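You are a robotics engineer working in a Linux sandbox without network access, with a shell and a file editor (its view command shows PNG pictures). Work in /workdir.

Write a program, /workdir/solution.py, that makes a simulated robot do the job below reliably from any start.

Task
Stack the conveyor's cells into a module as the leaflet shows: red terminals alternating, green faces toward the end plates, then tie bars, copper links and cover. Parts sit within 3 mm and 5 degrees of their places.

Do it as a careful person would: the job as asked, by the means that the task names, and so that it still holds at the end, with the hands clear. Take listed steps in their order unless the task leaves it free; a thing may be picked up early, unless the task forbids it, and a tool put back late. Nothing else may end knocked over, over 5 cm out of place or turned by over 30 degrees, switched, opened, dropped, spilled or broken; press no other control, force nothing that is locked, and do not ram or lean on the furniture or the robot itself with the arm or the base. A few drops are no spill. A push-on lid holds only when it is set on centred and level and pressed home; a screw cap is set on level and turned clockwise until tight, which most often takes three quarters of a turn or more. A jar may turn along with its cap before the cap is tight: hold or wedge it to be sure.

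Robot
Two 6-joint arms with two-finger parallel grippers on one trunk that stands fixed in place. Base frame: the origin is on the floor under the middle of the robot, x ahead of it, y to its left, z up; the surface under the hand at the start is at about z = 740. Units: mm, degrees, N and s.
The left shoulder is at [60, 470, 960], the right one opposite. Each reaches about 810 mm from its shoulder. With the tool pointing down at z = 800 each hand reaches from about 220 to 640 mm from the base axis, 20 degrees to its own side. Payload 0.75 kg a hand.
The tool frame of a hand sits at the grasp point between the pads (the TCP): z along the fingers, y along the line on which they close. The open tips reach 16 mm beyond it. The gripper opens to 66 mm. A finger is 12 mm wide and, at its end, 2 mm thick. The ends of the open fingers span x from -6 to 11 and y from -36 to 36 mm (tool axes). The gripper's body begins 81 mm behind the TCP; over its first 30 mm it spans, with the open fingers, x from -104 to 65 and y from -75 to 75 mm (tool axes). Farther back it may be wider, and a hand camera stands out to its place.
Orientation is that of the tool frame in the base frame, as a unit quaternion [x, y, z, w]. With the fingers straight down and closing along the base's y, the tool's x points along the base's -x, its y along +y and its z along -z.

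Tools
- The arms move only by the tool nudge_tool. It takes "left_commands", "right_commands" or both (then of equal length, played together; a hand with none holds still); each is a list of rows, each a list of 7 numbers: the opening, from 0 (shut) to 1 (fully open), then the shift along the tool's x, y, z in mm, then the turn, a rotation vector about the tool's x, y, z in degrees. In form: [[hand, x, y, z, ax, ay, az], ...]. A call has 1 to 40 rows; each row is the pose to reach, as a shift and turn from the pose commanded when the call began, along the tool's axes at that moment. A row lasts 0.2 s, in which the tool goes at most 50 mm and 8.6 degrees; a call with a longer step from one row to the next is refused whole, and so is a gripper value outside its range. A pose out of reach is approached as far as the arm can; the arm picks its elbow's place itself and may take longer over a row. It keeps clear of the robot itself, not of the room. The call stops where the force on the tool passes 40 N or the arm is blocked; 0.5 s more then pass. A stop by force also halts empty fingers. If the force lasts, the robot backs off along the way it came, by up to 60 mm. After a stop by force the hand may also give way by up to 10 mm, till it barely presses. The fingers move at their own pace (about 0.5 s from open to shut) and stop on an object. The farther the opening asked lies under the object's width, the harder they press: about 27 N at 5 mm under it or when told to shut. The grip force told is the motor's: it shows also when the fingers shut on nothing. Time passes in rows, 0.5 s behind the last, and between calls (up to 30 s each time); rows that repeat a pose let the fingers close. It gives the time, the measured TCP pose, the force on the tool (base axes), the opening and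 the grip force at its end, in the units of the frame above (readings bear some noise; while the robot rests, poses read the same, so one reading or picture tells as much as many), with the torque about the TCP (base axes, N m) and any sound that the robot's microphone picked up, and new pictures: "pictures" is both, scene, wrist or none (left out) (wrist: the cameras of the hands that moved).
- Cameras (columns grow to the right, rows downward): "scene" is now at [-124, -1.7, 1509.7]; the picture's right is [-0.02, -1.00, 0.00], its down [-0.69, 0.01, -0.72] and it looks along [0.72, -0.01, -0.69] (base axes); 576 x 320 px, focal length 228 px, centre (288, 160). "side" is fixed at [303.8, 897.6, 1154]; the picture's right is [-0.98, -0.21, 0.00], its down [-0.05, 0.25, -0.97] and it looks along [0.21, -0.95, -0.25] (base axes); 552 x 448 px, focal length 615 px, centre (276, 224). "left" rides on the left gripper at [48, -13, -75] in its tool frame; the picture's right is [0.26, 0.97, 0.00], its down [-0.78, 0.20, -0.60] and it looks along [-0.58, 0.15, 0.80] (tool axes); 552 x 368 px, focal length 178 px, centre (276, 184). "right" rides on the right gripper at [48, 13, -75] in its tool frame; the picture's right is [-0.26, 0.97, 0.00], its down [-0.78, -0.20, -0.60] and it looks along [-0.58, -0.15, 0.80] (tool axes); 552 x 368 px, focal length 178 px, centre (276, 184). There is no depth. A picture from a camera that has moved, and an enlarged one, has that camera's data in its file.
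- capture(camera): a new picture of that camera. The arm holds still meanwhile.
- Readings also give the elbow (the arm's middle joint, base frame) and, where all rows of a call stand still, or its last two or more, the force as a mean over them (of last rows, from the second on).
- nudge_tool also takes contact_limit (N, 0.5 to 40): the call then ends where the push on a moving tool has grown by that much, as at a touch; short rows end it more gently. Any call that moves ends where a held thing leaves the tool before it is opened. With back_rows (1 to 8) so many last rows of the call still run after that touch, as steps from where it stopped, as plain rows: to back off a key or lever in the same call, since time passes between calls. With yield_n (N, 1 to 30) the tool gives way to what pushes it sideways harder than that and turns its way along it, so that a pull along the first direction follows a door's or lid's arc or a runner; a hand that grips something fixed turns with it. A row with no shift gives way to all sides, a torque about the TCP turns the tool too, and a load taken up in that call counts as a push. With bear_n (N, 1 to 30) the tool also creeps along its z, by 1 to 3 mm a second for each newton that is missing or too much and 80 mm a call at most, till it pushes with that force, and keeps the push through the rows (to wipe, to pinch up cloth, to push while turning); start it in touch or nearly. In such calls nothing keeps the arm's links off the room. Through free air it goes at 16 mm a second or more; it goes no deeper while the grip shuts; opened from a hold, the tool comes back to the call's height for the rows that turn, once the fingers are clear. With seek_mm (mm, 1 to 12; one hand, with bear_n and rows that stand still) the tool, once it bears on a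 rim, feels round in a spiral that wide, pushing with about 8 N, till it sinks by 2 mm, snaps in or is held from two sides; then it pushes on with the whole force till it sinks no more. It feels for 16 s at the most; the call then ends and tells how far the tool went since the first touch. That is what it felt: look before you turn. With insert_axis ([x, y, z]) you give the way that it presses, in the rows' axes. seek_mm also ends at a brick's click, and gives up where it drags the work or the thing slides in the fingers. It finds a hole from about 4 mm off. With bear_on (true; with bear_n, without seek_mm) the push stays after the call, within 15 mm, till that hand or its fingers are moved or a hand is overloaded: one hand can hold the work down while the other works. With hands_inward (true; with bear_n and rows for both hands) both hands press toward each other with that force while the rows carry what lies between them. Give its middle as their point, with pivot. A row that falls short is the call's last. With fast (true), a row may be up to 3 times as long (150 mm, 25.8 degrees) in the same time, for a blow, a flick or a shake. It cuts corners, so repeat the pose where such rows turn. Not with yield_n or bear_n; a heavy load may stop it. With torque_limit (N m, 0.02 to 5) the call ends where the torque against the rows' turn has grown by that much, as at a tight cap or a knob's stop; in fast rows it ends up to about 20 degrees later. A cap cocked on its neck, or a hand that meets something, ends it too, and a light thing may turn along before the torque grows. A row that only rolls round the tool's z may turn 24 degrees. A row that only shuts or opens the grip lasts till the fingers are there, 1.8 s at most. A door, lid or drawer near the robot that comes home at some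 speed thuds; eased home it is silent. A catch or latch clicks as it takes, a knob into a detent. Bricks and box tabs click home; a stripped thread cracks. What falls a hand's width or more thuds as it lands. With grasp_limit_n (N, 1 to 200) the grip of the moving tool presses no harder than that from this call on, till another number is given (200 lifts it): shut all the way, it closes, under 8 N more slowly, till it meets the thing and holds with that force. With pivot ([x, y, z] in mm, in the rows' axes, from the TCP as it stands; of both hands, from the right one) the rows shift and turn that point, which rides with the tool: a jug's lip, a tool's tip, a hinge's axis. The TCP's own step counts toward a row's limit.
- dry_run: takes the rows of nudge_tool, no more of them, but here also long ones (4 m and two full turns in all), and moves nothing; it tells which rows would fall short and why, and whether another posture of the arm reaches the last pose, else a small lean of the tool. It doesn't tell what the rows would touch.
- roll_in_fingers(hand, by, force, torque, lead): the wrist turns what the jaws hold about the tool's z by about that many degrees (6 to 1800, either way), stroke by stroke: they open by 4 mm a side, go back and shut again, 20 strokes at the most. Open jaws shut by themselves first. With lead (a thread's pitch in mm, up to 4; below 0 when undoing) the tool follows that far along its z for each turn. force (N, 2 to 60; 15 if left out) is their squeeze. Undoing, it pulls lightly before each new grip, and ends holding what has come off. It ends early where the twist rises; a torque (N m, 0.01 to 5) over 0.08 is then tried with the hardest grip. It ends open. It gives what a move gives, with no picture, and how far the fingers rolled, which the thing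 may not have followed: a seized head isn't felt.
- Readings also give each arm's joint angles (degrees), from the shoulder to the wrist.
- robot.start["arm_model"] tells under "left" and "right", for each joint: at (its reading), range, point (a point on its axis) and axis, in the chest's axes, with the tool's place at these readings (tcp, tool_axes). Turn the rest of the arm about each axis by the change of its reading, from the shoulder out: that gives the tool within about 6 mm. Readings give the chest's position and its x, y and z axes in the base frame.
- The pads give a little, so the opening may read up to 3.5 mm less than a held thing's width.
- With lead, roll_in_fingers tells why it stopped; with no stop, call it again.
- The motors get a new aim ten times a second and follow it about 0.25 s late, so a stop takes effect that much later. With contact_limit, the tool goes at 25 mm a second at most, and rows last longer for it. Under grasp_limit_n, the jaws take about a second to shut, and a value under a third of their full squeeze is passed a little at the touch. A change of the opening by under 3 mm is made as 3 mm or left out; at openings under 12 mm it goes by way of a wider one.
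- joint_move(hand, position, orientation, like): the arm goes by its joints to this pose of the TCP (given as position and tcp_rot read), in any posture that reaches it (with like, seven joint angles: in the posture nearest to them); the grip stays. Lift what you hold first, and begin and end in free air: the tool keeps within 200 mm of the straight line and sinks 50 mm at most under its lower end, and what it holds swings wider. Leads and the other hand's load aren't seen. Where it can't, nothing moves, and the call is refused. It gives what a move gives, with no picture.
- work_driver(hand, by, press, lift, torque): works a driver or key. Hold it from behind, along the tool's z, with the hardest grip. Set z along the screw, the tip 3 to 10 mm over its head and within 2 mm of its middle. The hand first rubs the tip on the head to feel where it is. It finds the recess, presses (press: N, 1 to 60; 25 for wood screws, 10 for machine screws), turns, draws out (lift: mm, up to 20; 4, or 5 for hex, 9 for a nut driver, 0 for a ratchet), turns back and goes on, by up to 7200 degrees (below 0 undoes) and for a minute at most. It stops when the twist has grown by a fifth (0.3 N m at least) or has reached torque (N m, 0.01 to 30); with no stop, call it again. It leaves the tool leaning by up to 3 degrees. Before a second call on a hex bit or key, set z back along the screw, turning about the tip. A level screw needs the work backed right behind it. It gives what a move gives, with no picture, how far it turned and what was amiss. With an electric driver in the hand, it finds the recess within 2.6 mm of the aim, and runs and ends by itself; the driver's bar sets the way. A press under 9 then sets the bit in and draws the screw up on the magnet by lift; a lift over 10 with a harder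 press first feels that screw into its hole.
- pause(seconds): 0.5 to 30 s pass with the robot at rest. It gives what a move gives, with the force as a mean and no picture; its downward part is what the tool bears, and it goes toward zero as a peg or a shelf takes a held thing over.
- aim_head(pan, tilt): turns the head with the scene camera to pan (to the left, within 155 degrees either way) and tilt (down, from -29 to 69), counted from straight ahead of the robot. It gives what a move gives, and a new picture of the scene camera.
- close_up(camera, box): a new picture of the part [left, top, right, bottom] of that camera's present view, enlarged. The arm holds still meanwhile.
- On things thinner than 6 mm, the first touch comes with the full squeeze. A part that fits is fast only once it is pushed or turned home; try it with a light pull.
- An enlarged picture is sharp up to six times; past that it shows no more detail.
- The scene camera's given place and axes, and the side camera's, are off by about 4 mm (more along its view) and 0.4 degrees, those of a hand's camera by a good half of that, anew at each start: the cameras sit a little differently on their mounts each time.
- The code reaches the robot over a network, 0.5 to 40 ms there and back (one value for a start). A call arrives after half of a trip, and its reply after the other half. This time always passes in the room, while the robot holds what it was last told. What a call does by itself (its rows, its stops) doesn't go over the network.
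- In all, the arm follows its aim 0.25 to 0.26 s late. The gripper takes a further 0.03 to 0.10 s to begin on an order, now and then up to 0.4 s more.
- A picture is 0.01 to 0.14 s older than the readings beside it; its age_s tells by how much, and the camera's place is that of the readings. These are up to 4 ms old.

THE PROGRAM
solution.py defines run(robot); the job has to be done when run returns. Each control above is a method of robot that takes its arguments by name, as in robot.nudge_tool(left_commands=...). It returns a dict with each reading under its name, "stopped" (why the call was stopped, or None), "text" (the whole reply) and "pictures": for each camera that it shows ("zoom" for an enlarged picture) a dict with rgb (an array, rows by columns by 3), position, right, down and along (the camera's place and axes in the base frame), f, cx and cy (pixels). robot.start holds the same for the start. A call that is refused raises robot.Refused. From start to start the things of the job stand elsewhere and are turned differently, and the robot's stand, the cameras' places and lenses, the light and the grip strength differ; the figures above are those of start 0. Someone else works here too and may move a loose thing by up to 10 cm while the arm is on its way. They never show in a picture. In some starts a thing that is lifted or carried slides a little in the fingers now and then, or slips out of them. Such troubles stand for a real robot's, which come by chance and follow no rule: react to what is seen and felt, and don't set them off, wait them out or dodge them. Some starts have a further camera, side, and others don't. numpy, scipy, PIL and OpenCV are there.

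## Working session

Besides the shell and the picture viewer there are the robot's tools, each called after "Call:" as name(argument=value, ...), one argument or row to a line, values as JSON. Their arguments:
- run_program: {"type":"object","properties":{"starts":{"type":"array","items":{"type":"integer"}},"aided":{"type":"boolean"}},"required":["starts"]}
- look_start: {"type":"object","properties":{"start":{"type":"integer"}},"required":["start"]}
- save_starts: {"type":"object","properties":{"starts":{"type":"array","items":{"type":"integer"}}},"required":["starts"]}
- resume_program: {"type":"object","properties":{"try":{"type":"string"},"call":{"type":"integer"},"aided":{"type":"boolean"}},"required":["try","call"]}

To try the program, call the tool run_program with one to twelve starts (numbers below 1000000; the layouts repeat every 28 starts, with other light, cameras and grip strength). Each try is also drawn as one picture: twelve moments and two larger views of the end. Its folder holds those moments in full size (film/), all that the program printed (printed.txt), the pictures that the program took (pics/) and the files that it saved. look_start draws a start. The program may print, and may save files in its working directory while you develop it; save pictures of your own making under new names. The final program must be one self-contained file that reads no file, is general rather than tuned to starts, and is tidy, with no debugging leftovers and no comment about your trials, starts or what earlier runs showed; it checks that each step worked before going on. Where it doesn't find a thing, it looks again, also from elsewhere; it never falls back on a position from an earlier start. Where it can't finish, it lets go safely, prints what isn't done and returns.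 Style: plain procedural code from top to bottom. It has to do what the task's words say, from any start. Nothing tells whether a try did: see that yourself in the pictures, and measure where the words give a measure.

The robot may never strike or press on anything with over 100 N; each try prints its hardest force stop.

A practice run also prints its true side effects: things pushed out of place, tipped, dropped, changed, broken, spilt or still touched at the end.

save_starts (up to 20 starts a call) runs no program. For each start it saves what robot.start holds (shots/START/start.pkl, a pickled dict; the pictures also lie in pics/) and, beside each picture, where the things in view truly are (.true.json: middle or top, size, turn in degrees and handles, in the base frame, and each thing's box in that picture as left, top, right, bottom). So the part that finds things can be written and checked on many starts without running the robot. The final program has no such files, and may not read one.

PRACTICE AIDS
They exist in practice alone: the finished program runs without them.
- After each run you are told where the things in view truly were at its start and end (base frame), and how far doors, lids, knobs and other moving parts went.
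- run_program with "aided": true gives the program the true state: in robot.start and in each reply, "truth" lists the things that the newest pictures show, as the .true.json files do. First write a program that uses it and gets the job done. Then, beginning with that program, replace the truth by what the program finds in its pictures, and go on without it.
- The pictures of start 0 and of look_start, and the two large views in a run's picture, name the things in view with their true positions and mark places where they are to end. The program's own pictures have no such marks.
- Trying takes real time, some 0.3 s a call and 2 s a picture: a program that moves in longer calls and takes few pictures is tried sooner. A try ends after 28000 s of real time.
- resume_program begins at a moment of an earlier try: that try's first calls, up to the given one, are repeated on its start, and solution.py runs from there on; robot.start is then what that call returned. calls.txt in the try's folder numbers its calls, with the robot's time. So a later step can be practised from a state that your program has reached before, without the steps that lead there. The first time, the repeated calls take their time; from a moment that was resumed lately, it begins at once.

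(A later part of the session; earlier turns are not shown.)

```bash
cd /workdir && cat vis.py models.py arm.py
```

```text
from functools import cache
from itertools import product
from types import SimpleNamespace

import cv2
import numpy as np
from scipy.optimize import least_squares
from scipy.spatial.transform import Rotation

X, Y, Z = np.eye(3)

def turn(vector):
    """Rotation matrix of a rotation vector in degrees."""
    return Rotation.from_rotvec(np.asarray(vector, float), degrees=True).as_matrix()

def rotvec(matrix):
    return Rotation.from_matrix(matrix).as_rotvec(degrees=True)

def pose(position=(0, 0, 0), rotation=np.eye(3)):
    T = np.zeros(np.broadcast_shapes(np.shape(position)[:-1], np.shape(rotation)[:-2]) + (4, 4))
    T[..., :3, :3], T[..., :3, 3], T[..., 3, 3] = rotation, position, 1
    return T

def lifted(T, rise):
    return pose(np.multiply.outer(rise, Z)) @ T

def inv(T):
    return pose(-T[:3, :3].T @ T[:3, 3], T[:3, :3].T)

def apply(T, points):
    return np.asarray(points, float) @ T[:3, :3].T + T[:3, 3]

def moved(T, step):
    """T shifted by step[:3] and turned about its own origin by step[3:], both in base axes."""
    return pose(T[:3, 3] + step[:3], turn(step[3:]) @ T[:3, :3])

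def difference(A, B):
    """The step that moves B to A."""
    return np.r_[A[:3, 3] - B[:3, 3], rotvec(A[:3, :3] @ B[:3, :3].T)]

def lever(arm):
    """Maps a step about one point to the same step about the point that lies `arm` from it."""
    A = np.eye(6)
    A[:3, 3:] = np.cross(np.eye(3), arm).T * np.pi / 180
    return A

def unit(v):
    v = np.asarray(v, float)
    return v / np.maximum(np.linalg.norm(v, axis=-1, keepdims=True), 1e-9)

def project(pic, points):
    local = apply(inv(pic['pose']), points)
    return pic['centre'] + pic['f'] * local[..., :2] / np.maximum(local[..., 2:], 1e-3)

def rays(pic, pixels):
    flat = (np.asarray(pixels, float) - pic['centre']) / pic['f']
    return np.concatenate([flat, np.ones(flat.shape[:-1] + (1,))], -1) @ pic['pose'][:3, :3].T

def on_level(pic, pixels, z):
    d, eye = rays(pic, pixels), pic['pose'][:3, 3]
    return eye + d * ((z - eye[2]) / d[..., 2:])

def as_picture(p):
    axes = np.stack([p['right'], p['down'], p['along']], 1)
    u, _, v = np.linalg.svd(axes)
    return {'rgb': p['rgb'], 'f': p['f'], 'centre': np.array([p['cx'], p['cy']]) - 0.5, 'pose': pose(p['position'], u @ v),
            'smooth': cv2.GaussianBlur(p['rgb'].astype(np.float32), (0, 0), 0.8)}

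# Edge samples are rows of: point, tangent, outward direction, the normals of the two faces, colour step, weight.
ANY = (0, 0, 0)

def line(a, b, out, normal1, normal2, colour, spacing, weight=1.0, margin=1.0):
    a, b = np.array(a, float), np.array(b, float)
    length = np.linalg.norm(b - a)
    count = max(int(round((length - 2 * margin) / spacing)), 1)
    at = margin + (np.arange(count) + 0.5) / count * (length - 2 * margin)
    rest = np.r_[unit(b - a), unit(out), normal1, normal2, unit(colour), weight]
    return np.c_[a + at[:, None] * unit(b - a), np.tile(rest, (count, 1))]

def box(lo, hi, colour, spacing, bevel=0.0, weight=1.0, foot=False):
    """The edges of a box; those round its foot only if asked for."""
    ends, rows = np.array([lo, hi], float), []
    for k in range(3):
        i, j = (k + 1) % 3, (k + 2) % 3
        for si in (0, 1):
            for sj in (0, 1):
                n1, n2 = np.eye(3)[i] * (2 * si - 1), np.eye(3)[j] * (2 * sj - 1)
                if foot or min(n1[2], n2[2]) >= 0:
                    a = np.zeros(3)
                    a[i], a[j], a[k] = ends[si, i], ends[sj, j], ends[0, k]
                    a -= 0.3 * bevel * (n1 + n2)
                    rows.append(line(a, a + np.eye(3)[k] * (ends[1, k] - ends[0, k]), n1 + n2, n1, n2, colour, spacing, weight, 1 + bevel))
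    return np.vstack(rows)

def patch(corners, normal, colour, spacing, weight=1.0):
    """The outline of a flat convex patch of colour."""
    corners, rows = np.array(corners, float), []
    for a, b in zip(corners, np.roll(corners, -1, 0)):
        out = np.cross(b - a, normal)
        rows.append(line(a, b, out * np.sign(out @ (a - corners.mean(0))), normal, normal, colour, spacing, weight))
    return np.vstack(rows)

def rectangle(x0, x1, y0, y1, z, colour, spacing, weight=1.0):
    return patch([(x0, y0, z), (x1, y0, z), (x1, y1, z), (x0, y1, z)], Z, colour, spacing, weight)

def ring(centre, radius, colour, count=16, weight=1.0, normal=Z, across=X):
    a = np.arange(count)[:, None] * 2 * np.pi / count
    out = np.cos(a) * across + np.sin(a) * np.cross(normal, across)
    return np.c_[centre + radius * out, np.cross(normal, out), out, np.tile(np.r_[normal, normal, unit(colour), weight], (count, 1))]

def hole(centre, radius, depth, colour, count=16, weight=1.0):
    """The outline of what is seen through an upright hole: parts of its upper and lower rims."""
    rows = []
    for z, up in ((0, Z), (-depth, -Z)):
        rim = ring(np.array(centre, float) + z * Z, radius, colour, count, weight)
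        rim[:, 6:9] *= -1
        rim[:, 9:12], rim[:, 12:15] = up, rim[:, 6:9]
        rows.append(rim)
    return np.vstack(rows)

def rod(base, radius, height, colour, spacing, axis=Z, across=X, weight=1.0, sides=12):
    """The flanks of a round rod."""
    rows, step = [], 2 * np.pi / sides
    radial = lambda a: np.cos(a) * across + np.sin(a) * np.cross(axis, across)
    for a in np.arange(sides) * step:
        start = np.array(base, float) + radius * radial(a)
        rows.append(line(start, start + height * axis, radial(a), radial(a - step / 2), radial(a + step / 2), colour, spacing, weight))
    return np.vstack(rows)

def placed(edges, T):
    out = edges.copy()
    out[:, :15] = (edges[:, :15].reshape(-1, 3) @ T[:3, :3].T).reshape(-1, 15)
    out[:, :3] += T[:3, 3]
    return out

def hidden(eye, points, solids):
    """Which points lie behind one of the solids, each a pose with an array of boxes."""
    blocked = np.zeros(len(points), bool)
    for T, boxes in solids:
        start = apply(inv(T), eye)
        way = apply(inv(T), points) - start
        way[np.abs(way) < 1e-9] = 1e-9
        t = (np.asarray(boxes, float)[None] - start) / way[:, None, None]
        enter, leave = t.min(2).max(2), t.max(2).min(2)
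        blocked |= ((enter < leave) & (enter < 1) & (leave > 0)).any(1)
    return blocked

def visible_edges(pic, edges, T, solids):
    """Picks the edge samples in view; gives their rows, pixels, outward normals and sensitivity to a step of T."""
    e, eye = placed(edges, T), pic['pose'][:3, 3]
    view = unit(eye - e[:, :3])
    face1, face2 = (view * e[:, 9:12]).sum(1), (view * e[:, 12:15]).sum(1)
    flat = (e[:, 9:12] * e[:, 12:15]).sum(1) > 0.999
    keep = np.where(flat, face1 > 0.2, (face1 * face2 < 0) & (np.maximum(face1, face2) > 0.08)) & (np.abs((view * e[:, 3:6]).sum(1)) < 0.96)
    uv, size = project(pic, e[:, :3]), np.array(pic['rgb'].shape[1::-1])
    keep &= (uv > 3).all(1) & (uv < size - 4).all(1) & (-view @ pic['pose'][:3, 2] > 0.1)
    index = np.flatnonzero(keep)
    if 'mask' in pic:
        index = index[~pic['mask'][uv[index, 1].astype(int), uv[index, 0].astype(int)]]
    index = index[~hidden(eye, e[index, :3] + 0.9 * e[index, 6:9] + 0.6 * view[index], solids)]
    e, uv = e[index], uv[index]
    along = unit(project(pic, e[:, :3] + 0.1 * e[:, 3:6]) - uv)
    normal = along[:, ::-1] * [1, -1]
    normal *= np.sign((normal * (project(pic, e[:, :3] + 0.1 * e[:, 6:9]) - uv)).sum(1))[:, None]
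    local = apply(inv(pic['pose']), e[:, :3])
    slope = np.c_[normal, -(normal * local[:, :2]).sum(1) / local[:, 2]] * (pic['f'] / local[:, 2:]) @ pic['pose'][:3, :3].T
    return index, uv, normal, np.c_[slope, np.cross(e[:, :3] - T[:3, 3], slope) * np.pi / 180]

def edge_strength(pic, uv, normal, colour, reach):
    """How well the colour step of each sample shows at each pixel of its normal, from 0 to 1."""
    offsets = np.arange(-reach - 1, reach + 2)[None, :, None]
    def profile(side):
        at = (uv[:, None] + offsets * normal[:, None] + side * (normal[:, ::-1] * [1, -1])[:, None]).astype(np.float32)
        return cv2.remap(pic['smooth'], at[..., 0], at[..., 1], cv2.INTER_LINEAR, borderMode=cv2.BORDER_REPLICATE)
    left, right = profile(-1), profile(1)
    both = left + right
    step, cross = (both[:, :-2] - both[:, 2:]) / 4, (left - right)[:, 1:-1] / 2
    signed = colour.any(1)[:, None]
    value = np.where(signed, np.einsum('nsc,nc->ns', step, colour), np.linalg.norm(step, axis=2))
    value = np.maximum(value - 0.4 * np.where(signed, np.abs(np.einsum('nsc,nc->ns', cross, colour)), np.linalg.norm(cross, axis=2)), 0)
    return value / (value + 6)

def find_edges(pics, edges, T, solids, reach):
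    found = []
    for pic in pics:
        index, uv, normal, J = visible_edges(pic, edges, T, solids)
        if len(index):
            found.append((J, edges[index, 18], edge_strength(pic, uv, normal, edges[index, 15:18], reach)))
    return [np.concatenate(column) for column in zip(*found)] if found else None

def peaks(strength):
    """Strength at the local maxima, 0 elsewhere, and their places to a fraction of a pixel."""
    a, b, c = strength[:, :-2], strength[:, 1:-1], strength[:, 2:]
    top = (b > a) & (b >= c) & (b > 0.2)
    place = np.arange(b.shape[1]) - b.shape[1] // 2 + np.where(top, 0.5 * (a - c) / np.minimum(a - 2 * b + c, -1e-6), 0)
    return np.where(top, b, 0), place

def settle(J, weight, height, place, step, pull, precision, widths):
    """Robust least squares of a step against the nearest strong edges. Gives step, score and information."""
    rows = np.arange(len(J))
    for width in widths:
        miss = place - (J @ step)[:, None]
        merit = height ** 2 * np.exp(-0.5 * (miss / width) ** 2)
        best = merit.argmax(1)
        w = weight * merit[rows, best] / max(width, 1.0) ** 2
        information = (J.T * w) @ J
        step = np.linalg.solve(information + precision, (J.T * w) @ place[rows, best] + precision @ pull)
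    near = np.exp(-0.5 * (miss[rows, best] / 1.5) ** 2)
    return step, (weight * height[rows, best] * near).sum(), information, (weight * near * (height[rows, best] > 0)).sum() / weight.sum()

def fit(pics, model, guess, spread, others=()):
    """Fits a model's pose to the edges in the pictures, near a guess with the covariance `spread`.
    Gives the pose, the share of its edges that were found, and the information that the pictures held."""
    edges, boxes = model.edges, model.boxes
    precision, T = np.linalg.inv(spread), guess
    root = np.linalg.cholesky(spread)
    draws = np.random.default_rng(0).normal(size=(1500, 6)) @ root.T
    for scale in (1.0, 0.3, 0, 0):
        solids = [(T, boxes), *others]
        found = find_edges(pics, edges, T, solids, 6)
        if found is None:
            return guess, 0.0, np.zeros((6, 6))
        J, weight, strength = found
        pull, starts, blur = difference(guess, T), [np.zeros(6)], 1.5
        sway = scale * np.median(np.linalg.norm(J @ root, axis=1))
        if sway > 1.2:
            reach = int(min(3.5 * sway + 6, 120))
            J, weight, strength = find_edges(pics, edges, T, solids, reach)
            blur = max(1.5, sway / 4)
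            some = np.arange(0, len(J), len(J) // 400 + 1)
            wide = cv2.dilate(strength[some], np.ones((1, 2 * int(blur / 2) + 1)))
            wide = cv2.GaussianBlur(wide, (0, 1), blur)
            at = np.clip(np.rint(J[some] @ (scale * draws.T)).astype(int) + reach, 0, 2 * reach)
            score = weight[some] @ np.take_along_axis(wide, at, 1)
            starts += list(scale * draws[np.argsort(-score)[:6]])
        height, place = peaks(strength)
        widths = np.r_[np.geomspace(1.5 * blur, 1.2, 6), 1.0, 1.0]
        results = [settle(J, weight, height, place, s, pull, precision, widths) for s in starts]
        step, _, information, share = max(results, key=lambda r: r[1] - 0.5 * (r[0] - pull) @ precision @ (r[0] - pull))
        T = moved(T, step)
    return T, share, information

def spread(shift, tilt, yaw=None):
    return np.diag(np.r_[np.broadcast_to(shift, 3), tilt, tilt, tilt if yaw is None else yaw] ** 2.0)
from vis import *
DARK, LIGHT, RED, BLUE = (-1, -1, -1), (1, 1, 1), (1, -0.7, -0.7), (-1, -0.1, 0.6)
TEAL, GREEN, COPPER, ORANGE = (-1, 0.65, 0.3), (-1, 0.3, -0.7), (1, 0, -1), (1, -0.1, -1)
COLOURS = ['red', 'copper', 'teal', 'dark', 'grey', 'olive']
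TABLE, BELT, FLOOR, DECK, PITCH, PLATE_Y = 740.0, 790.0, 24.0, 92.5, 26.87, 117.2

def span(sign, a, b):
    return min(sign * a, sign * b), max(sign * a, sign * b)

def base_model():
    """The fixture; its origin lies on the table under the middle of the module."""
    boxes = [((-100.8, -148.6, 0), (100.8, 179.2, 15.6)), ((-74.3, -144.6, 15.6), (74.3, 174.6, FLOOR))]
    edges = [box(*boxes[0], ANY, 8, 1, 0.3, True), box(*boxes[1], TEAL, 5, foot=True)]
    for s in (-1, 1):
        x0, x1 = span(s, 74, 83.4)
        for y0, y1 in ((-PLATE_Y + 13.3, PLATE_Y - 13.3), (PLATE_Y + 13.3, 173)):
            boxes.append(((x0, y0, 15.6), (x1, y1, 37.2)))
            edges.append(box(*boxes[-1], GREEN, 5, 1))
        x0, x1 = span(s, 75.4, 97)
        for y in (-PLATE_Y, PLATE_Y):
            boxes.append(((x0, y - 13.3, 15.6), (x1, y + 13.3, 63.4)))
            edges += [box(*boxes[-1], DARK, 2.5, 1.5), rectangle(*span(s, 75.4, 87.5), y - 4.1, y + 4.1, 63.4, DARK, 2.5)]
    for k in range(8):
        corners = [(-83.5, (k - 3.5) * PITCH + y, z) for y, z in ((-8.6, 19.8), (8.6, 19.8), (8.6, 36.5), (-8.6, 36.5))]
        edges.append(patch(corners, -X, (0.3, -1, -0.1) if k % 2 else (1, -0.6, -0.2), 3, 0.6 if k % 2 else 1))
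    return np.vstack(edges), np.array(boxes)

def cell_model():
    """Origin under the middle, x toward the red terminal; a green face is on the side of +y."""
    boxes = [((-73.8, -13.25, 0), (73.8, 13.25, 91.2))]
    edges = [box(*boxes[0], BLUE, 5, 0.3, 0.7, foot=True),
             rectangle(14.35, 32.1, -8.65, 8.65, 91.2, (1, 1, 0.3), 2.5), rectangle(-11.65, 11.65, -7, 7, 91.2, (-1, 0, 0.5), 2.5)]
    for s in (-1, 1):
        x0, x1 = span(s, 39.6, 72.25)
        boxes += [((x0, -12.15, 91.2), (x1, 12.15, 93.5)), ((56 * s - 9.15, -8.8, 93.5), (56 * s + 9.15, 8.8, 95.35)),
                  ((56 * s - 2.9, -2.9, 95.35), (56 * s + 2.9, 2.9, 103.5))]
        edges += [box(*boxes[-3], RED if s > 0 else DARK, 2.5, 0.5, foot=True),
                  box(*boxes[-2], (-0.2, 1, 1) if s > 0 else LIGHT, 2.5, 0.3, foot=True),
                  line((-39, 12.05 * s, 91.2), (39, 12.05 * s, 91.2), s * Y, Z, Z, (1, 0.4, 0.3), 2.5)]
    return np.vstack(edges), np.array(boxes)

def plate_model():
    """Origin under the middle, x along it."""
    boxes = [((-74, -9, 0), (74, 9, DECK)), ((74, -3, 0), (85.7, 3, 60)), ((-85.7, -3, 0), (-74, 3, 60)), ((-11, -4, DECK), (11, 4, 124.6))]
    edges = [box(*boxes[0], ANY, 5, 0.3, 0.7, True), box(*boxes[1], ANY, 4, 1, 0.7, True), box(*boxes[2], ANY, 4, 1, 0.7, True), box(*boxes[3], ANY, 2.5, 2, 0.7)]
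    for s in (-1, 1):
        boxes.append(((26 * s - 2.6, -2.6, DECK), (26 * s + 2.6, 2.6, 108.5)))
        edges += [rod((26 * s, 0, DECK), 3, 14, ANY, 3, weight=0.5), ring(np.array((0, 4 * s, 112.5)), 3.2, DARK, 12, normal=s * Y),
                  rectangle(36.75 * s, 53.45 * s, -6.3, 6.3, DECK, DARK, 2), rectangle(55.7 * s, 70.4 * s, -6.3, 6.3, DECK, DARK, 2),
                  line((-74, 9 * s, DECK), (74, 9 * s, DECK), s * Y, Z, Z, ANY, 5, 0.7)]
    return np.vstack(edges), np.array(boxes)

def bar_model():
    boxes = [((-128, -7.8, 0), (128, 7.8, 10))]
    edges = [box(*boxes[0], DARK, 3, foot=True)] + [ring(np.array((s * 117.2, 0, 10)), 4, ANY, weight=0.5) for s in (-1, 1)]
    return np.vstack(edges), np.array(boxes)

def link_model():
    sheet = box((-24.5, -10, 0), (24.5, 10, 1.6), COPPER, 1.5, 0.3, foot=True)
    edges = [sheet[np.abs(sheet[:, 0]) > 5]]
    for s in (-1, 1):
        arch = ring(np.array((0, 10 * s, 5.4)), 5, COPPER, 24, normal=s * Y)
        arch = arch[arch[:, 2] > 5.5]
        arch[:, 12:15], arch[:, 6:9] = arch[:, 6:9], unit(arch[:, 6:9] + s * Y)
        edges += [hole((13.45 * s, 0, 1.6), 4.5, 1.6, COPPER, 24), arch]
    return np.vstack(edges), np.array([((-4.8, -10, 0), (4.8, 10, 8)), ((-3, -10, 0), (3, 10, 10))])

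def cover_model():
    boxes = [((-40.4, -9.2, 23.6), (40.4, 9.2, 42))]
    edges = [box(*boxes[0], ORANGE, 3, 2, foot=True), box((-133.9, -76.2, 22.5), (133.9, 76.2, 23.6), ORANGE, 5, foot=True),
             rectangle(-130.3, 130.3, -72.6, 72.6, 23.6, (-1, 0.1, 1), 5)]
    for s in (-1, 1):
        for u in (-1, 1):
            (x0, x1), (y0, y1) = span(s, 110.9, 124.5), span(u, 40.4, 76.3)
            boxes.append(((x0, y0, 0), (x1, y1, 21)))
            edges.append(box(*boxes[-1], ORANGE, 3, 0.5, 0.7, True))
    return np.vstack(edges), np.array(boxes)

def marks(colour, weight, xs, ys, zs):
    """Points of a part that show a colour, or with a negative weight must not show it."""
    points = list(product(xs, ys, zs))
    return [(*point, COLOURS.index(colour), weight / len(points)) for point in points]

def kind(name, model, share, yaws, *groups, glass=()):
    """A kind of part. A true fit finds at least `share` of its edges; a search starts from the first of its marks.
    Its `boxes` hide what lies behind them; its `body` also has what can be seen through."""
    edges, boxes = model
    return SimpleNamespace(name=name, edges=edges, boxes=boxes, body=np.array([*boxes, *glass]), share=share, yaws=yaws, marks=np.vstack(groups))

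BASE = kind('base', base_model(), 0.55, np.arange(-30, 31, 3),
            marks('teal', 1, (0, -50, 66), (15, -136, -60, 90, 166), [FLOOR]),
            marks('teal', -1, (0, -50, 66), (-154, 186), [FLOOR]), marks('teal', -1, (-88, 100), (-60, 15, 90), [FLOOR]))
CELL = kind('cell', cell_model(), 0.45, np.arange(0, 360, 5),
            marks('red', 0.5, (69, 43), (0, -9, 9), [93.5]), marks('dark', 0.5, (-69, -43), (0, -9, 9), [93.5]),
            marks('dark', -1, (-30, -15, 0), (-6, 6), [91.2]), marks('red', -1, (30, 0, -30), [0], [91.2]))
PLATE = kind('end plate', plate_model(), 0.65, np.arange(0, 360, 4),
             marks('dark', 0.5, (63, 45, -45, -63), [0], [92]), marks('grey', 0.5, (-64, -32, 0, 32, 64), [0], (15, 45, 75)),
             marks('dark', -1, (-15, 15), [0], (80, 92)), marks('grey', -0.3, (-84, 84), [0], (80, 100)))
BAR = kind('tie bar', bar_model(), 0.8, np.arange(0, 180, 2.5),
           marks('dark', 1, (0, -122, -90, -60, -30, 30, 60, 90, 122), [0], [7]),
           marks('dark', -1, (-100, -50, 0, 50, 100), (-17, 17), [5]), marks('dark', -1, (-138, 138), [0], [5]))
LINK = kind('copper link', link_model(), 0.6, np.arange(0, 180, 10),
            marks('copper', 0.2, (0, -6, 6), (0, -6, 6), [3]), marks('copper', 0.8, (-21, -11, 11, 21), (-7, 7), [1.6]),
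            marks('copper', -1, (-19, 19), (-16, 16), [1.6]), marks('copper', -1, (-31, 31), (-5, 5), [1.6]))
COVER = kind('cover', cover_model(), 0.6, np.arange(0, 180, 4),
             marks('copper', 0.6, (0, -34, -17, 17, 34), [0], [36]), marks('copper', 0.4, (-118, 118), (-58, 58), [12]),
             marks('copper', -1, (-56, 56), [0], [30]), marks('copper', -1, (-25, 25), (-35, 35), [24]),
             glass=[((-133.9, -76.2, 21), (133.9, 76.2, 23.6))])
from vis import *
SIDE = {'left': -1, 'right': 1}
LINKS = np.array([(0, 0, 0), (60, 0, 300), (0, 0, 300), (0, 0, 0), (0, 0, 0), (0, 0, 200)], float)
DOWN = turn(180 * Y)

def shoulder(hand):
    return np.array([60, -470 * SIDE[hand], 960.0])

def chain(hand, q):
    """Tool poses at the joint angles q."""
    T = pose(shoulder(hand))
    for axis, angle, link in zip((SIDE[hand] * Z, Y, Y, SIDE[hand] * Z, Y, SIDE[hand] * Z), np.transpose(q), LINKS):
        T = T @ pose(rotation=turn(np.multiply.outer(angle, axis))) @ pose(link)
    return T

def joints(hand, T):
    """Joint angles for tool poses, with the elbow up."""
    x, y, z = (T[..., :3, 3] - 200 * T[..., :3, 2] - shoulder(hand)).T
    upper, slant = np.hypot(60, 300), np.arctan2(60, 300)
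    bend = np.arccos(np.clip((x * x + y * y + z * z - upper ** 2 - 300 ** 2) / (600 * upper), -1, 1))
    swing = np.arctan2(y, x)
    lift = np.arctan2(np.hypot(x, y), z) - np.arctan2(300 * np.sin(bend), upper + 300 * np.cos(bend))
    N = turn(np.multiply.outer(-np.degrees(lift + bend), Y)) @ turn(np.multiply.outer(-np.degrees(swing), Z)) @ T[..., :3, :3]
    wrist = np.arctan2(N[..., 1, 2], N[..., 0, 2]), np.arccos(np.clip(N[..., 2, 2], -1, 1)), np.arctan2(N[..., 2, 1], -N[..., 2, 0])
    return np.degrees([swing, lift - slant, bend + slant, *wrist]).T * [SIDE[hand], 1, 1, SIDE[hand], 1, SIDE[hand]]

def finger(side, gap):
    """Corners of a finger's cross-sections in the tool frame, from the tip up."""
    return np.array([[(u * width, side * (gap / 2 + y), 16 - up) for u in (-1, 1) for y in (inner, outer)]
                     for up, width, inner, outer in ((0, 6.4, 0, 2.4), (30, 17, 2, 16.5), (52, 25, 4, 24.5), (68, 30, 5, 27), (78, 21, 6, 27))])

@cache
def finger_points(gap):
    """Points on both fingers, densest at the tips."""
    points = []
    for side in (-1, 1):
        corners = finger(side, gap).reshape(5, 12)
        for up in (0, 3, 6, 10, 14, 19, 24, 30, 37, 44, 52, 60, 68, 78):
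            a, b, c, d = np.reshape([np.interp(up, (0, 30, 52, 68, 78), column) for column in corners.T], (4, 3))
            points += [np.linspace(a, c, 4 + up // 15), np.linspace(b, d, 4 + up // 15), [(a + b) / 2, (c + d) / 2]]
    return np.vstack(points)

def shell(boxes, spacing):
    """Points on the faces of boxes."""
    points = []
    for lo, hi in np.array(boxes, float):
        grid = np.array(list(product(*(np.linspace(a, b, int((b - a) / spacing) + 2) for a, b in zip(lo, hi)))))
        points.append(grid[((grid == lo) | (grid == hi)).any(1)])
    return np.vstack(points)

HAND_BOXES = np.array([((-22, -75, -100), (22, 75, -72)), ((22, -30, -95), (65, 30, -70)), ((-120, -24, -135), (-45, 24, -89)),
                       ((-45, -35, -170), (35, 35, -100)), ((-45, -45, -245), (45, 45, -170))], float)
HAND_POINTS = shell(HAND_BOXES, 20)
```

```bash
cd /workdir && cat see.py move.py
```

```text
from models import *

def colour_maps(pic):
    """How well each pixel shows each of COLOURS, with the table taken as white."""
    if 'maps' not in pic:
        some = pic['smooth'][::4, ::4].reshape(-1, 3)
        some = some[(np.ptp(some, axis=1) < 0.3 * some.max(1)) & (some.max(1) > 60)]
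        white = np.median(some[some.sum(1) >= np.median(some.sum(1))], 0) if len(some) > 50 else np.full(3, 180.0)
        r, g, b = np.moveaxis(pic['smooth'] / white, 2, 0)
        top = np.maximum.reduce([r, g, b]) + 0.05

        def above(value, level, soft=0.1):
            return np.clip((value - level) / soft + 0.5, 0, 1)
        warm, pale = (g - b) / top, 1 - above((top - 0.05 - np.minimum.reduce([r, g, b])) / top, 0.3)
        pic['maps'] = np.stack([above((r - g) / top, 0.3) * (1 - above(warm, 0.12)),
                                above((r - b) / top, 0.24) * above(warm, 0.06, 0.06) * above((r - g) / top, 0.08),
                                above((g - r) / top, 0.3) * above(b / g.clip(0.1), 0.75) * above(warm, -0.03),
                                1 - above(top, 0.36, 0.12), above(top, 0.33) * (1 - above(top, 0.72, 0.2)) * pale,
                                above(warm, 0.08) * above(r / g.clip(0.1), 0.65)], 2)
        if 'mask' in pic:
            pic['maps'][pic['mask']] = 0
    return pic['maps']

def colour_at(pics, points, colour):
    """The strength of a colour at points in space, by the picture that shows it best."""
    best = 0
    for pic in pics:
        maps, uv = colour_maps(pic), np.rint(project(pic, points)).astype(int)
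        inside = ((uv >= 0) & (uv < maps.shape[1::-1])).all(-1)
        best = np.maximum(best, inside * maps[uv[..., 1] * inside, uv[..., 0] * inside, colour])
    return best

def doubt(pic, T):
    """Covariance of where a thing at T appears, from that of the camera's pose."""
    A = lever(T[:3, 3] - pic['pose'][:3, 3])
    return A @ pic['doubt'] @ A.T

def candidates(pics, kind, level, area, count, others):
    """Upright poses on a level, within an area (lowest and highest corner), at which the kind's marks show best."""
    anchor, seeds = kind.marks[0, :3], []
    for pic in pics:
        rows, columns = np.nonzero(colour_maps(pic)[..., int(kind.marks[0, 3])] > 0.5)
        pixels = np.c_[columns, rows]
        seeds.append(on_level(pic, pixels[rays(pic, pixels)[:, 2] < -0.2], level + anchor[2]))
    seeds = np.vstack(seeds)
    seeds = seeds[((seeds[:, :2] > area[0]) & (seeds[:, :2] < area[1])).all(1)]
    seeds = seeds[np.unique(np.rint(seeds[:, :2] / 4) @ [1, 1000], return_index=True)[1]]
    seeds = seeds[~hidden(pics[0]['pose'][:3, 3], seeds, [(T, boxes + [[-2], [2]]) for T, boxes in others])]
    found = []
    for yaw in kind.yaws:
        R = turn(yaw * Z)
        score = colour_at(pics, seeds[:, None] + (kind.marks[:, :3] - anchor) @ R.T, kind.marks[:, 3].astype(int)) @ kind.marks[:, 4]
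        found.append(np.c_[score, seeds - R @ anchor, np.full(len(seeds), yaw)][score > 0.35])
    found, best = np.vstack(found), []
    while len(found) and len(best) < count:
        top = found[found[:, 0].argmax()]
        best.append((top[0], pose(top[1:4], turn(top[4] * Z))))
        found = found[(np.linalg.norm(found[:, 1:3] - top[1:3], axis=1) > 14) | (np.abs(np.sin(np.radians(found[:, 4] - top[4]))) > 0.4)]
    return best

def part(kind, T, merit=0):
    return SimpleNamespace(kind=kind, pose=T, merit=merit, fixed=False, moved=False, olive=0, green=False, failures=[])

def upright(T, level):
    return pose(np.r_[T[:2, 3], level], turn(np.degrees(np.arctan2(T[1, 0], T[0, 0])) * Z))

def solids(things):
    return [(thing.pose, thing.kind.boxes) for thing in things]

def apart_from(things, *left_out):
    return [thing for thing in things if not any(thing is other for other in left_out)]

def same(kind, A, B):
    """Whether two poses of a kind overlap too much to be two things."""
    return (np.abs(apply(inv(A), B[:3, 3])[:2]) < np.maximum(kind.edges[:, :2].max(0) * [1.2, 1.5], 14)).all()

def detect(pics, kind, level, area, count, known=()):
    """Up to `count` new things of a kind that the pictures show, the surest first."""
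    results, others = [], solids(known)
    for score, guess in candidates(pics, kind, level, area, 2 * count + 4, others):
        if any(thing.kind is kind and same(kind, thing.pose, guess) for thing in known):
            continue
        T, share, _ = fit(pics, kind, guess, doubt(pics[0], guess) + spread((4, 4, 0.5), 0.1, 1.5 * (kind.yaws[1] - kind.yaws[0]) ** 0.7), others)
        if share > kind.share:
            results.append(part(kind, upright(T, level), score * share))
    things = []
    for thing in sorted(results, key=lambda thing: -thing.merit):
        if thing.merit > 0.25 and not any(same(kind, other.pose, thing.pose) for other in things):
            things.append(thing)
    return things[:count]
from arm import *
from see import *
PLAY = np.array([0.17, 0.8, 0.5, 0.2, 0.27, 0.2])
SAG = np.array([0, -1.2, -0.25, 0, -0.15, 0])
JITTER = np.array([0.1, 0.13, 0.2, 0.13, 0.2, 0.13])
GIVE = np.array([0, 0.0095, 0.01, 0.02, 0.02, 0])
SUBSETS = np.array(list(product((0, 1), repeat=6)))[1:]
LOWEST, HIGHEST, LEANS = np.array([-167, -80, 34, -167, 14, -167]), np.array([167, 65, 148, 167, 120, 167]), np.arange(-10, 45, 0.2)
MOUNT = {'left': pose((47.7, -12.6, -74.7), turn((-31.14, -23.95, 72.45))), 'right': pose((47.7, 12.6, -74.8), turn((-25.68, -33.35, 100.83)))}
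ERRORS = np.r_[1, 0.7, 0.7, 2.5, 2, 2.5, 2.5, 2.5, 2.5, 0.25, 0.25, 0.25, 6, 6, 5]

class Mishap(Exception):
    """A step has not gone as planned."""

def need(condition, failure):
    if not condition:
        raise Mishap(failure)

def attempt(step, job, *arguments):
    """Runs a step, and tells whether it went through."""
    try:
        step(job, *arguments)
    except (Mishap, job.robot.Refused) as mishap:
        print(f'{step.__name__}: {mishap}')
        return False
    return True

def new_arm(name, picture):
    """`error` holds the offsets of the six joints, of the camera's mount and of the shoulder;
    `offset` is what the last picture of the module added to them."""
    return SimpleNamespace(name=name, error=np.zeros(15), spread=np.diag(ERRORS ** 2), offset=pose(), opening=1.0, aim=None,
                           held=None, grip=None, parked=False, strength=11.0, adrift=False, bias=SAG.copy(),
                           lens={'f': picture['f'], 'centre': picture['centre']})

def note(job, reply):
    for arm in job.arms:
        arm.q = joints(arm.name, pose(reply[arm.name + '_position'], Rotation.from_quat(reply[arm.name + '_tcp_rot']).as_matrix()))
        arm.gap = reply[arm.name + '_finger_gap']
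        if arm.held:
            arm.held.pose = tool(arm) @ arm.grip
    job.reply = reply

def tool(arm, q=None, error=None):
    """Where the tool truly is."""
    q, error = arm.q if q is None else q, arm.error if error is None else error
    return arm.offset @ pose(error[12:]) @ chain(arm.name, q + error[:6])

def camera(arm, q=None, error=None):
    error = arm.error if error is None else error
    return tool(arm, q, error) @ moved(MOUNT[arm.name], error[6:12])

def reading_for(arm, T):
    return joints(arm.name, pose(-arm.error[12:]) @ inv(arm.offset) @ T) - arm.error[:6]

def slopes(arm):
    """The tool's step for a degree of each joint."""
    T, *others = tool(arm, arm.q + np.vstack([np.zeros(6), 0.01 * np.eye(6)]))
    return np.array([difference(other, T) / 0.01 for other in others]).T

def strain(q):
    """Below 0 where the joints have room to spare at these readings; else by how many degrees they lack it."""
    return np.maximum(LOWEST - q, q - HIGHEST).max(-1)

def too_heavy(arm, q, weight):
    """Whether the shoulder, which then still holds and lowers the arm, is too weak to raise it at these readings."""
    _, a, b, roll, bend, _ = np.radians(q).T
    elbow = 60 * np.cos(a) + 300 * np.sin(a)
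    wrist = elbow + 300 * np.sin(a + b)
    tip = wrist + 205 * (np.cos(bend) * np.sin(a + b) + np.sin(bend) * np.cos(roll) * np.cos(a + b))
    return (7.85 * elbow + 8.73 * wrist + (2.84 + weight) * tip).T > 1000 * arm.strength

def load(arm):
    return arm.held.kind.weight if arm.held else 0

def slipped(arm):
    return arm.held is not None and arm.gap < arm.grasp.width - 5

def adapt(arm, change):
    """Corrects the joints' sag by what a move has shown."""
    arm.bias = np.clip(arm.bias + change, SAG - 1.5 * PLAY, SAG + 1.5 * PLAY)

def centres(arm, path):
    """The commands under which the joints rest at the readings of a path, midway in their friction."""
    rise = [chain(arm.name, path + e)[..., 2, 3] - chain(arm.name, path)[..., 2, 3] for e in np.eye(6)]
    return path + arm.bias + load(arm) * GIVE * np.transpose(rise)

def jump(job, arm, q):
    """Goes to the readings q by the joints; this also fixes the pose that the arm is told. Tells whether it went."""
    if arm.adrift:
        arm.bias, arm.adrift = SAG.copy(), False
    T = chain(arm.name, centres(arm, q))
    try:
        note(job, job.robot.joint_move(hand=arm.name, position=T[:3, 3].tolist(), orientation=Rotation.from_matrix(T[:3, :3]).as_quat().tolist(),
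                                       like=np.insert(q, 2, 0).tolist()))
    except job.robot.Refused:
        arm.aim = chain(arm.name, arm.q) if arm.aim is None else arm.aim
        return False
    arm.aim = T
    return True

def send(job, arm, commands):
    """Plays joint commands as rows, adding rows where a step is too long."""
    aims = [arm.aim]
    for T in chain(arm.name, np.array(commands)):
        step = difference(T, aims[-1])
        parts = int(max(np.linalg.norm(step[:3]) / 49, np.linalg.norm(step[3:]) / 8.4)) + 1
        aims += [moved(aims[-1], step * (k + 1) / parts) for k in range(parts)]
    for first in range(1, len(aims), 40):
        steps = [inv(arm.aim) @ T for T in aims[first:first + 40]]
        rows = [np.r_[arm.opening, step[:3, 3], rotvec(step[:3, :3])].tolist() for step in steps]
        note(job, job.robot.nudge_tool(**{arm.name + '_commands': rows}))
        arm.aim = aims[first + len(rows) - 1]
        arm.adrift |= 'out of reach' in job.reply['text']
        if job.reply['stopped']:
            print('STOP', tool(arm)[:3, 3], arm.q, arm.gap)  #dbg
            arm.aim, arm.adrift = chain(arm.name, arm.q), True
        need(not slipped(arm), 'the part has slipped out of the fingers')
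        need(not job.reply['stopped'], job.reply['stopped'])

def posture(arm, T, low, high):
    """Readings for a tool pose, leaned about the foot of what is held as far as the reach and the shoulder's bounds demand."""
    pivot = (T @ arm.grip if arm.held else T)[:3, 3]
    q = reading_for(arm, pose(pivot, turn(np.outer(LEANS, unit(np.cross(pivot - shoulder(arm.name), Z))))) @ pose(-pivot) @ T)
    best = q[(np.maximum(strain(q) - 2, 0) + np.abs(np.clip(q[:, 1], low, high) - q[:, 1]) + 0.2 * np.abs(LEANS)).argmin()]
    best[1] = np.clip(best[1], low, high)
    return np.clip(best, LOWEST - 3, HIGHEST + 3)

def straight(arm, start, T, high=90):
    """Readings along the straight way from those at the start to a pose. The shoulder angle stays under `high` if it can."""
    A, path = tool(arm, start), [start]
    step = difference(T, A)
    for share in np.linspace(0, 1, int(np.linalg.norm(step[:3]) / 12) + 2)[1:]:
        low = path[-1][1] if too_heavy(arm, path[-1], load(arm)) else -90
        path.append(posture(arm, moved(A, share * step), low, max(low, high)))

def paced(arm, path, speed):
    """Readings along a path, one for each row, slow at both ends."""
    T = chain(arm.name, path)
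    turns = np.linalg.norm(rotvec(T[1:, :3, :3] @ T[:-1, :3, :3].transpose(0, 2, 1)), axis=1)
    rows = np.r_[0, np.cumsum(np.maximum(np.linalg.norm(np.diff(T[:, :3, 3], axis=0), axis=1) / (0.2 * speed), turns / 7.5))]
    count = int(rows[-1] + min(rows[-1], 2) + 0.98)
    pace = np.minimum(np.minimum(np.arange(count), np.arange(count)[::-1]) + 1, 3)
    return np.transpose([np.interp(np.cumsum(pace) / max(pace.sum(), 1) * rows[-1], rows, column) for column in path.T])

def follow(job, arm, legs, speed, learn=True):
    """Moves along paths of readings, leading each joint by its sag and friction, and lets the joints come to rest."""
    path, before = np.vstack([paced(arm, leg, speed) for leg in legs] + [legs[-1][-1]]), arm.q
    commands, way, anchor, rest = [], np.zeros(6), arm.q, centres(arm, path)
    for q, centre in zip(path, rest):
        going = np.abs(q - anchor) > 0.12
        way, anchor = np.where(going, np.sign(q - anchor), way), np.where(going, q, anchor)
        commands.append(centre + way * PLAY)
    arm.parked = False
    send(job, arm, commands + [commands[-1], rest[-1]])
    LOG.append(('glide', arm.name, before, path[-1], commands[-1], way, arm.q, arm.held and arm.held.kind.name, arm.bias.copy(), job.reply[arm.name + '_force'], learn))  #dbg
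    if learn:
        adapt(arm, 0.4 * np.clip(path[-1] - arm.q, -1, 1) * (np.abs(path[-1] - before) > 0.6))

def glide(job, arm, *goals, speed=80, learn=True, high=90):
    legs = [[arm.q]]
    for T in goals:
        legs.append(straight(arm, legs[-1][-1], T, high))
    follow(job, arm, legs[1:], speed, learn)

def hunt(job, arm, T, point, tolerance, tries=10):
    """Brings the tool to T in small steps of few joints, till the miss at `point` is within tolerance along each axis.
    A miss in height is counted along the way on which the shoulder alone would lower the point. Gives the miss in mm."""
    stuck, A = np.zeros(6), lever(point - T[:3, 3])
    drop = A @ slopes(arm)[:, 1]
    A[:2] -= np.outer(drop[:2] / drop[2], A[2])
    A /= np.array(tolerance)[:, None]
    for count in range(tries + 1):
        miss, J = A @ difference(T, tool(arm)), A @ slopes(arm)
        if miss @ miss < 1.5 + 0.2 * count or count == tries:
            print('  hunt', count, miss * tolerance)  #dbg
            return np.linalg.norm((miss * tolerance)[:3])
        steps = np.linalg.pinv(J * SUBSETS[:, None]) @ miss * SUBSETS
        steps /= np.maximum(np.abs(steps).max(1, keepdims=True) / 2, 1)
        cost = ((steps @ J.T - miss) ** 2).sum(1) + SUBSETS @ ((J * JITTER) ** 2).sum(0) + 0.1 * (steps ** 2).sum(1)
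        cost[(steps[:, 1] < 0) & too_heavy(arm, arm.q, load(arm)) | (strain(arm.q + steps) > max(4, strain(arm.q)))] = np.inf
        step = steps[cost.argmin()]
        before, rest = arm.q, centres(arm, arm.q + step)
        command = rest + np.sign(step) * (PLAY + stuck * JITTER)
        send(job, arm, [command, command, rest])
        LOG.append(('hunt', arm.name, before, before + step, command, np.sign(step), arm.q, arm.held and arm.held.kind.name, arm.bias.copy(), job.reply[arm.name + '_force'], True))  #dbg
        stuck = np.where(step != 0, (stuck + 0.5) * (np.abs(arm.q - before) < 0.3 * np.abs(step)), stuck)
        adapt(arm, 0.25 * np.clip(before + step - arm.q, -0.6, 0.6))

def set_gap(job, arm, gap):
    arm.opening = gap / 66
    note(job, job.robot.nudge_tool(**{arm.name + '_commands': [[arm.opening, 0, 0, 0, 0, 0, 0]]}))

def close_up(job, name, view, points, margin):
    """An enlarged picture of the part of a camera's view that holds the points."""
    uv = project(view, points)
    lo, hi = np.maximum(uv.min(0) - margin, 0), np.minimum(uv.max(0) + margin, 2 * view['centre'])
    if (hi - lo < 20).any():
        lo, hi = np.zeros(2), 2 * view['centre']
    return as_picture(job.robot.close_up(camera=name, box=np.r_[lo, hi].round().tolist())['pictures']['zoom'])

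def wrist_picture(job, arm, points, margin=20):
    """A picture of the points by the hand's camera, with the fingers masked."""
    eye = camera(arm)
    pic = close_up(job, arm.name, {**arm.lens, 'pose': eye}, points, margin)
    slope = np.array([difference(camera(arm, error=arm.error + 0.1 * e), eye) / 0.1 for e in np.eye(15)]).T
    pic.update(pose=eye, doubt=slope @ arm.spread @ slope.T + spread(1, 0.3))
    mask = np.zeros(pic['rgb'].shape[:2], np.uint8)
    for side in (-1, 1):
        uv = project(pic, apply(tool(arm), finger(side, arm.gap))).clip(-9000, 9000).astype(np.int32)
        for lower, upper in zip(uv, uv[1:]):
            cv2.fillConvexPoly(mask, cv2.convexHull(np.vstack([lower, upper])), 1)
    pic['mask'] = cv2.distanceTransform(1 - mask, cv2.DIST_L2, 3) < 0.025 * pic['f']
    keep(arm.name, pic, q=arm.q, gap=arm.gap, tool=tool(arm), error=arm.error, held=arm.held and (arm.held.kind.name, arm.grip), things=[(t.kind.name, t.pose) for t in job.things])  #dbg
    return pic

def scene_pictures(job, middles, width):
    """Enlarged pictures by the scene camera, each about `width` mm wide at one of the points."""
    pics, (right, down) = [], job.scene['pose'][:3, :2].T
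    for middle in middles:
        pic = close_up(job, 'scene', job.scene, middle + width * np.outer((-1, 1), 0.5 * right + 0.2 * down), 0)
        pic.update(pose=job.scene['pose'], doubt=job.scene['doubt'])
        keep('scene', pic, things=[(t.kind.name, t.pose) for t in job.things])  #dbg
        pics.append(pic)
    return pics

def group(things, origin):
    """Several things as one model about `origin`."""
    edges = np.vstack([placed(thing.kind.edges, inv(origin) @ thing.pose) for thing in things])
    return SimpleNamespace(edges=edges, boxes=np.vstack([np.sort(apply(inv(origin) @ thing.pose, thing.kind.boxes), 1) for thing in things]))

def best_fit(pics, model, guess, cov, others=(), rounds=5):
    """Fits from several starts until two agree on the best pose."""
    results, draws = [], np.random.default_rng(1).normal(size=(rounds, 6)) @ np.linalg.cholesky(cov).T
    for k in range(rounds):
        results.append(fit(pics, model, moved(guess, 0.8 * draws[k] * (k > 0)), cov, others))
        results.sort(key=lambda result: -result[1])
        if k and results[1][1] > max(0.5, results[0][1] - 0.02):
            break
    return results[0]

def outline(thing):
    return apply(thing.pose, thing.kind.edges[::5, :3])
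```

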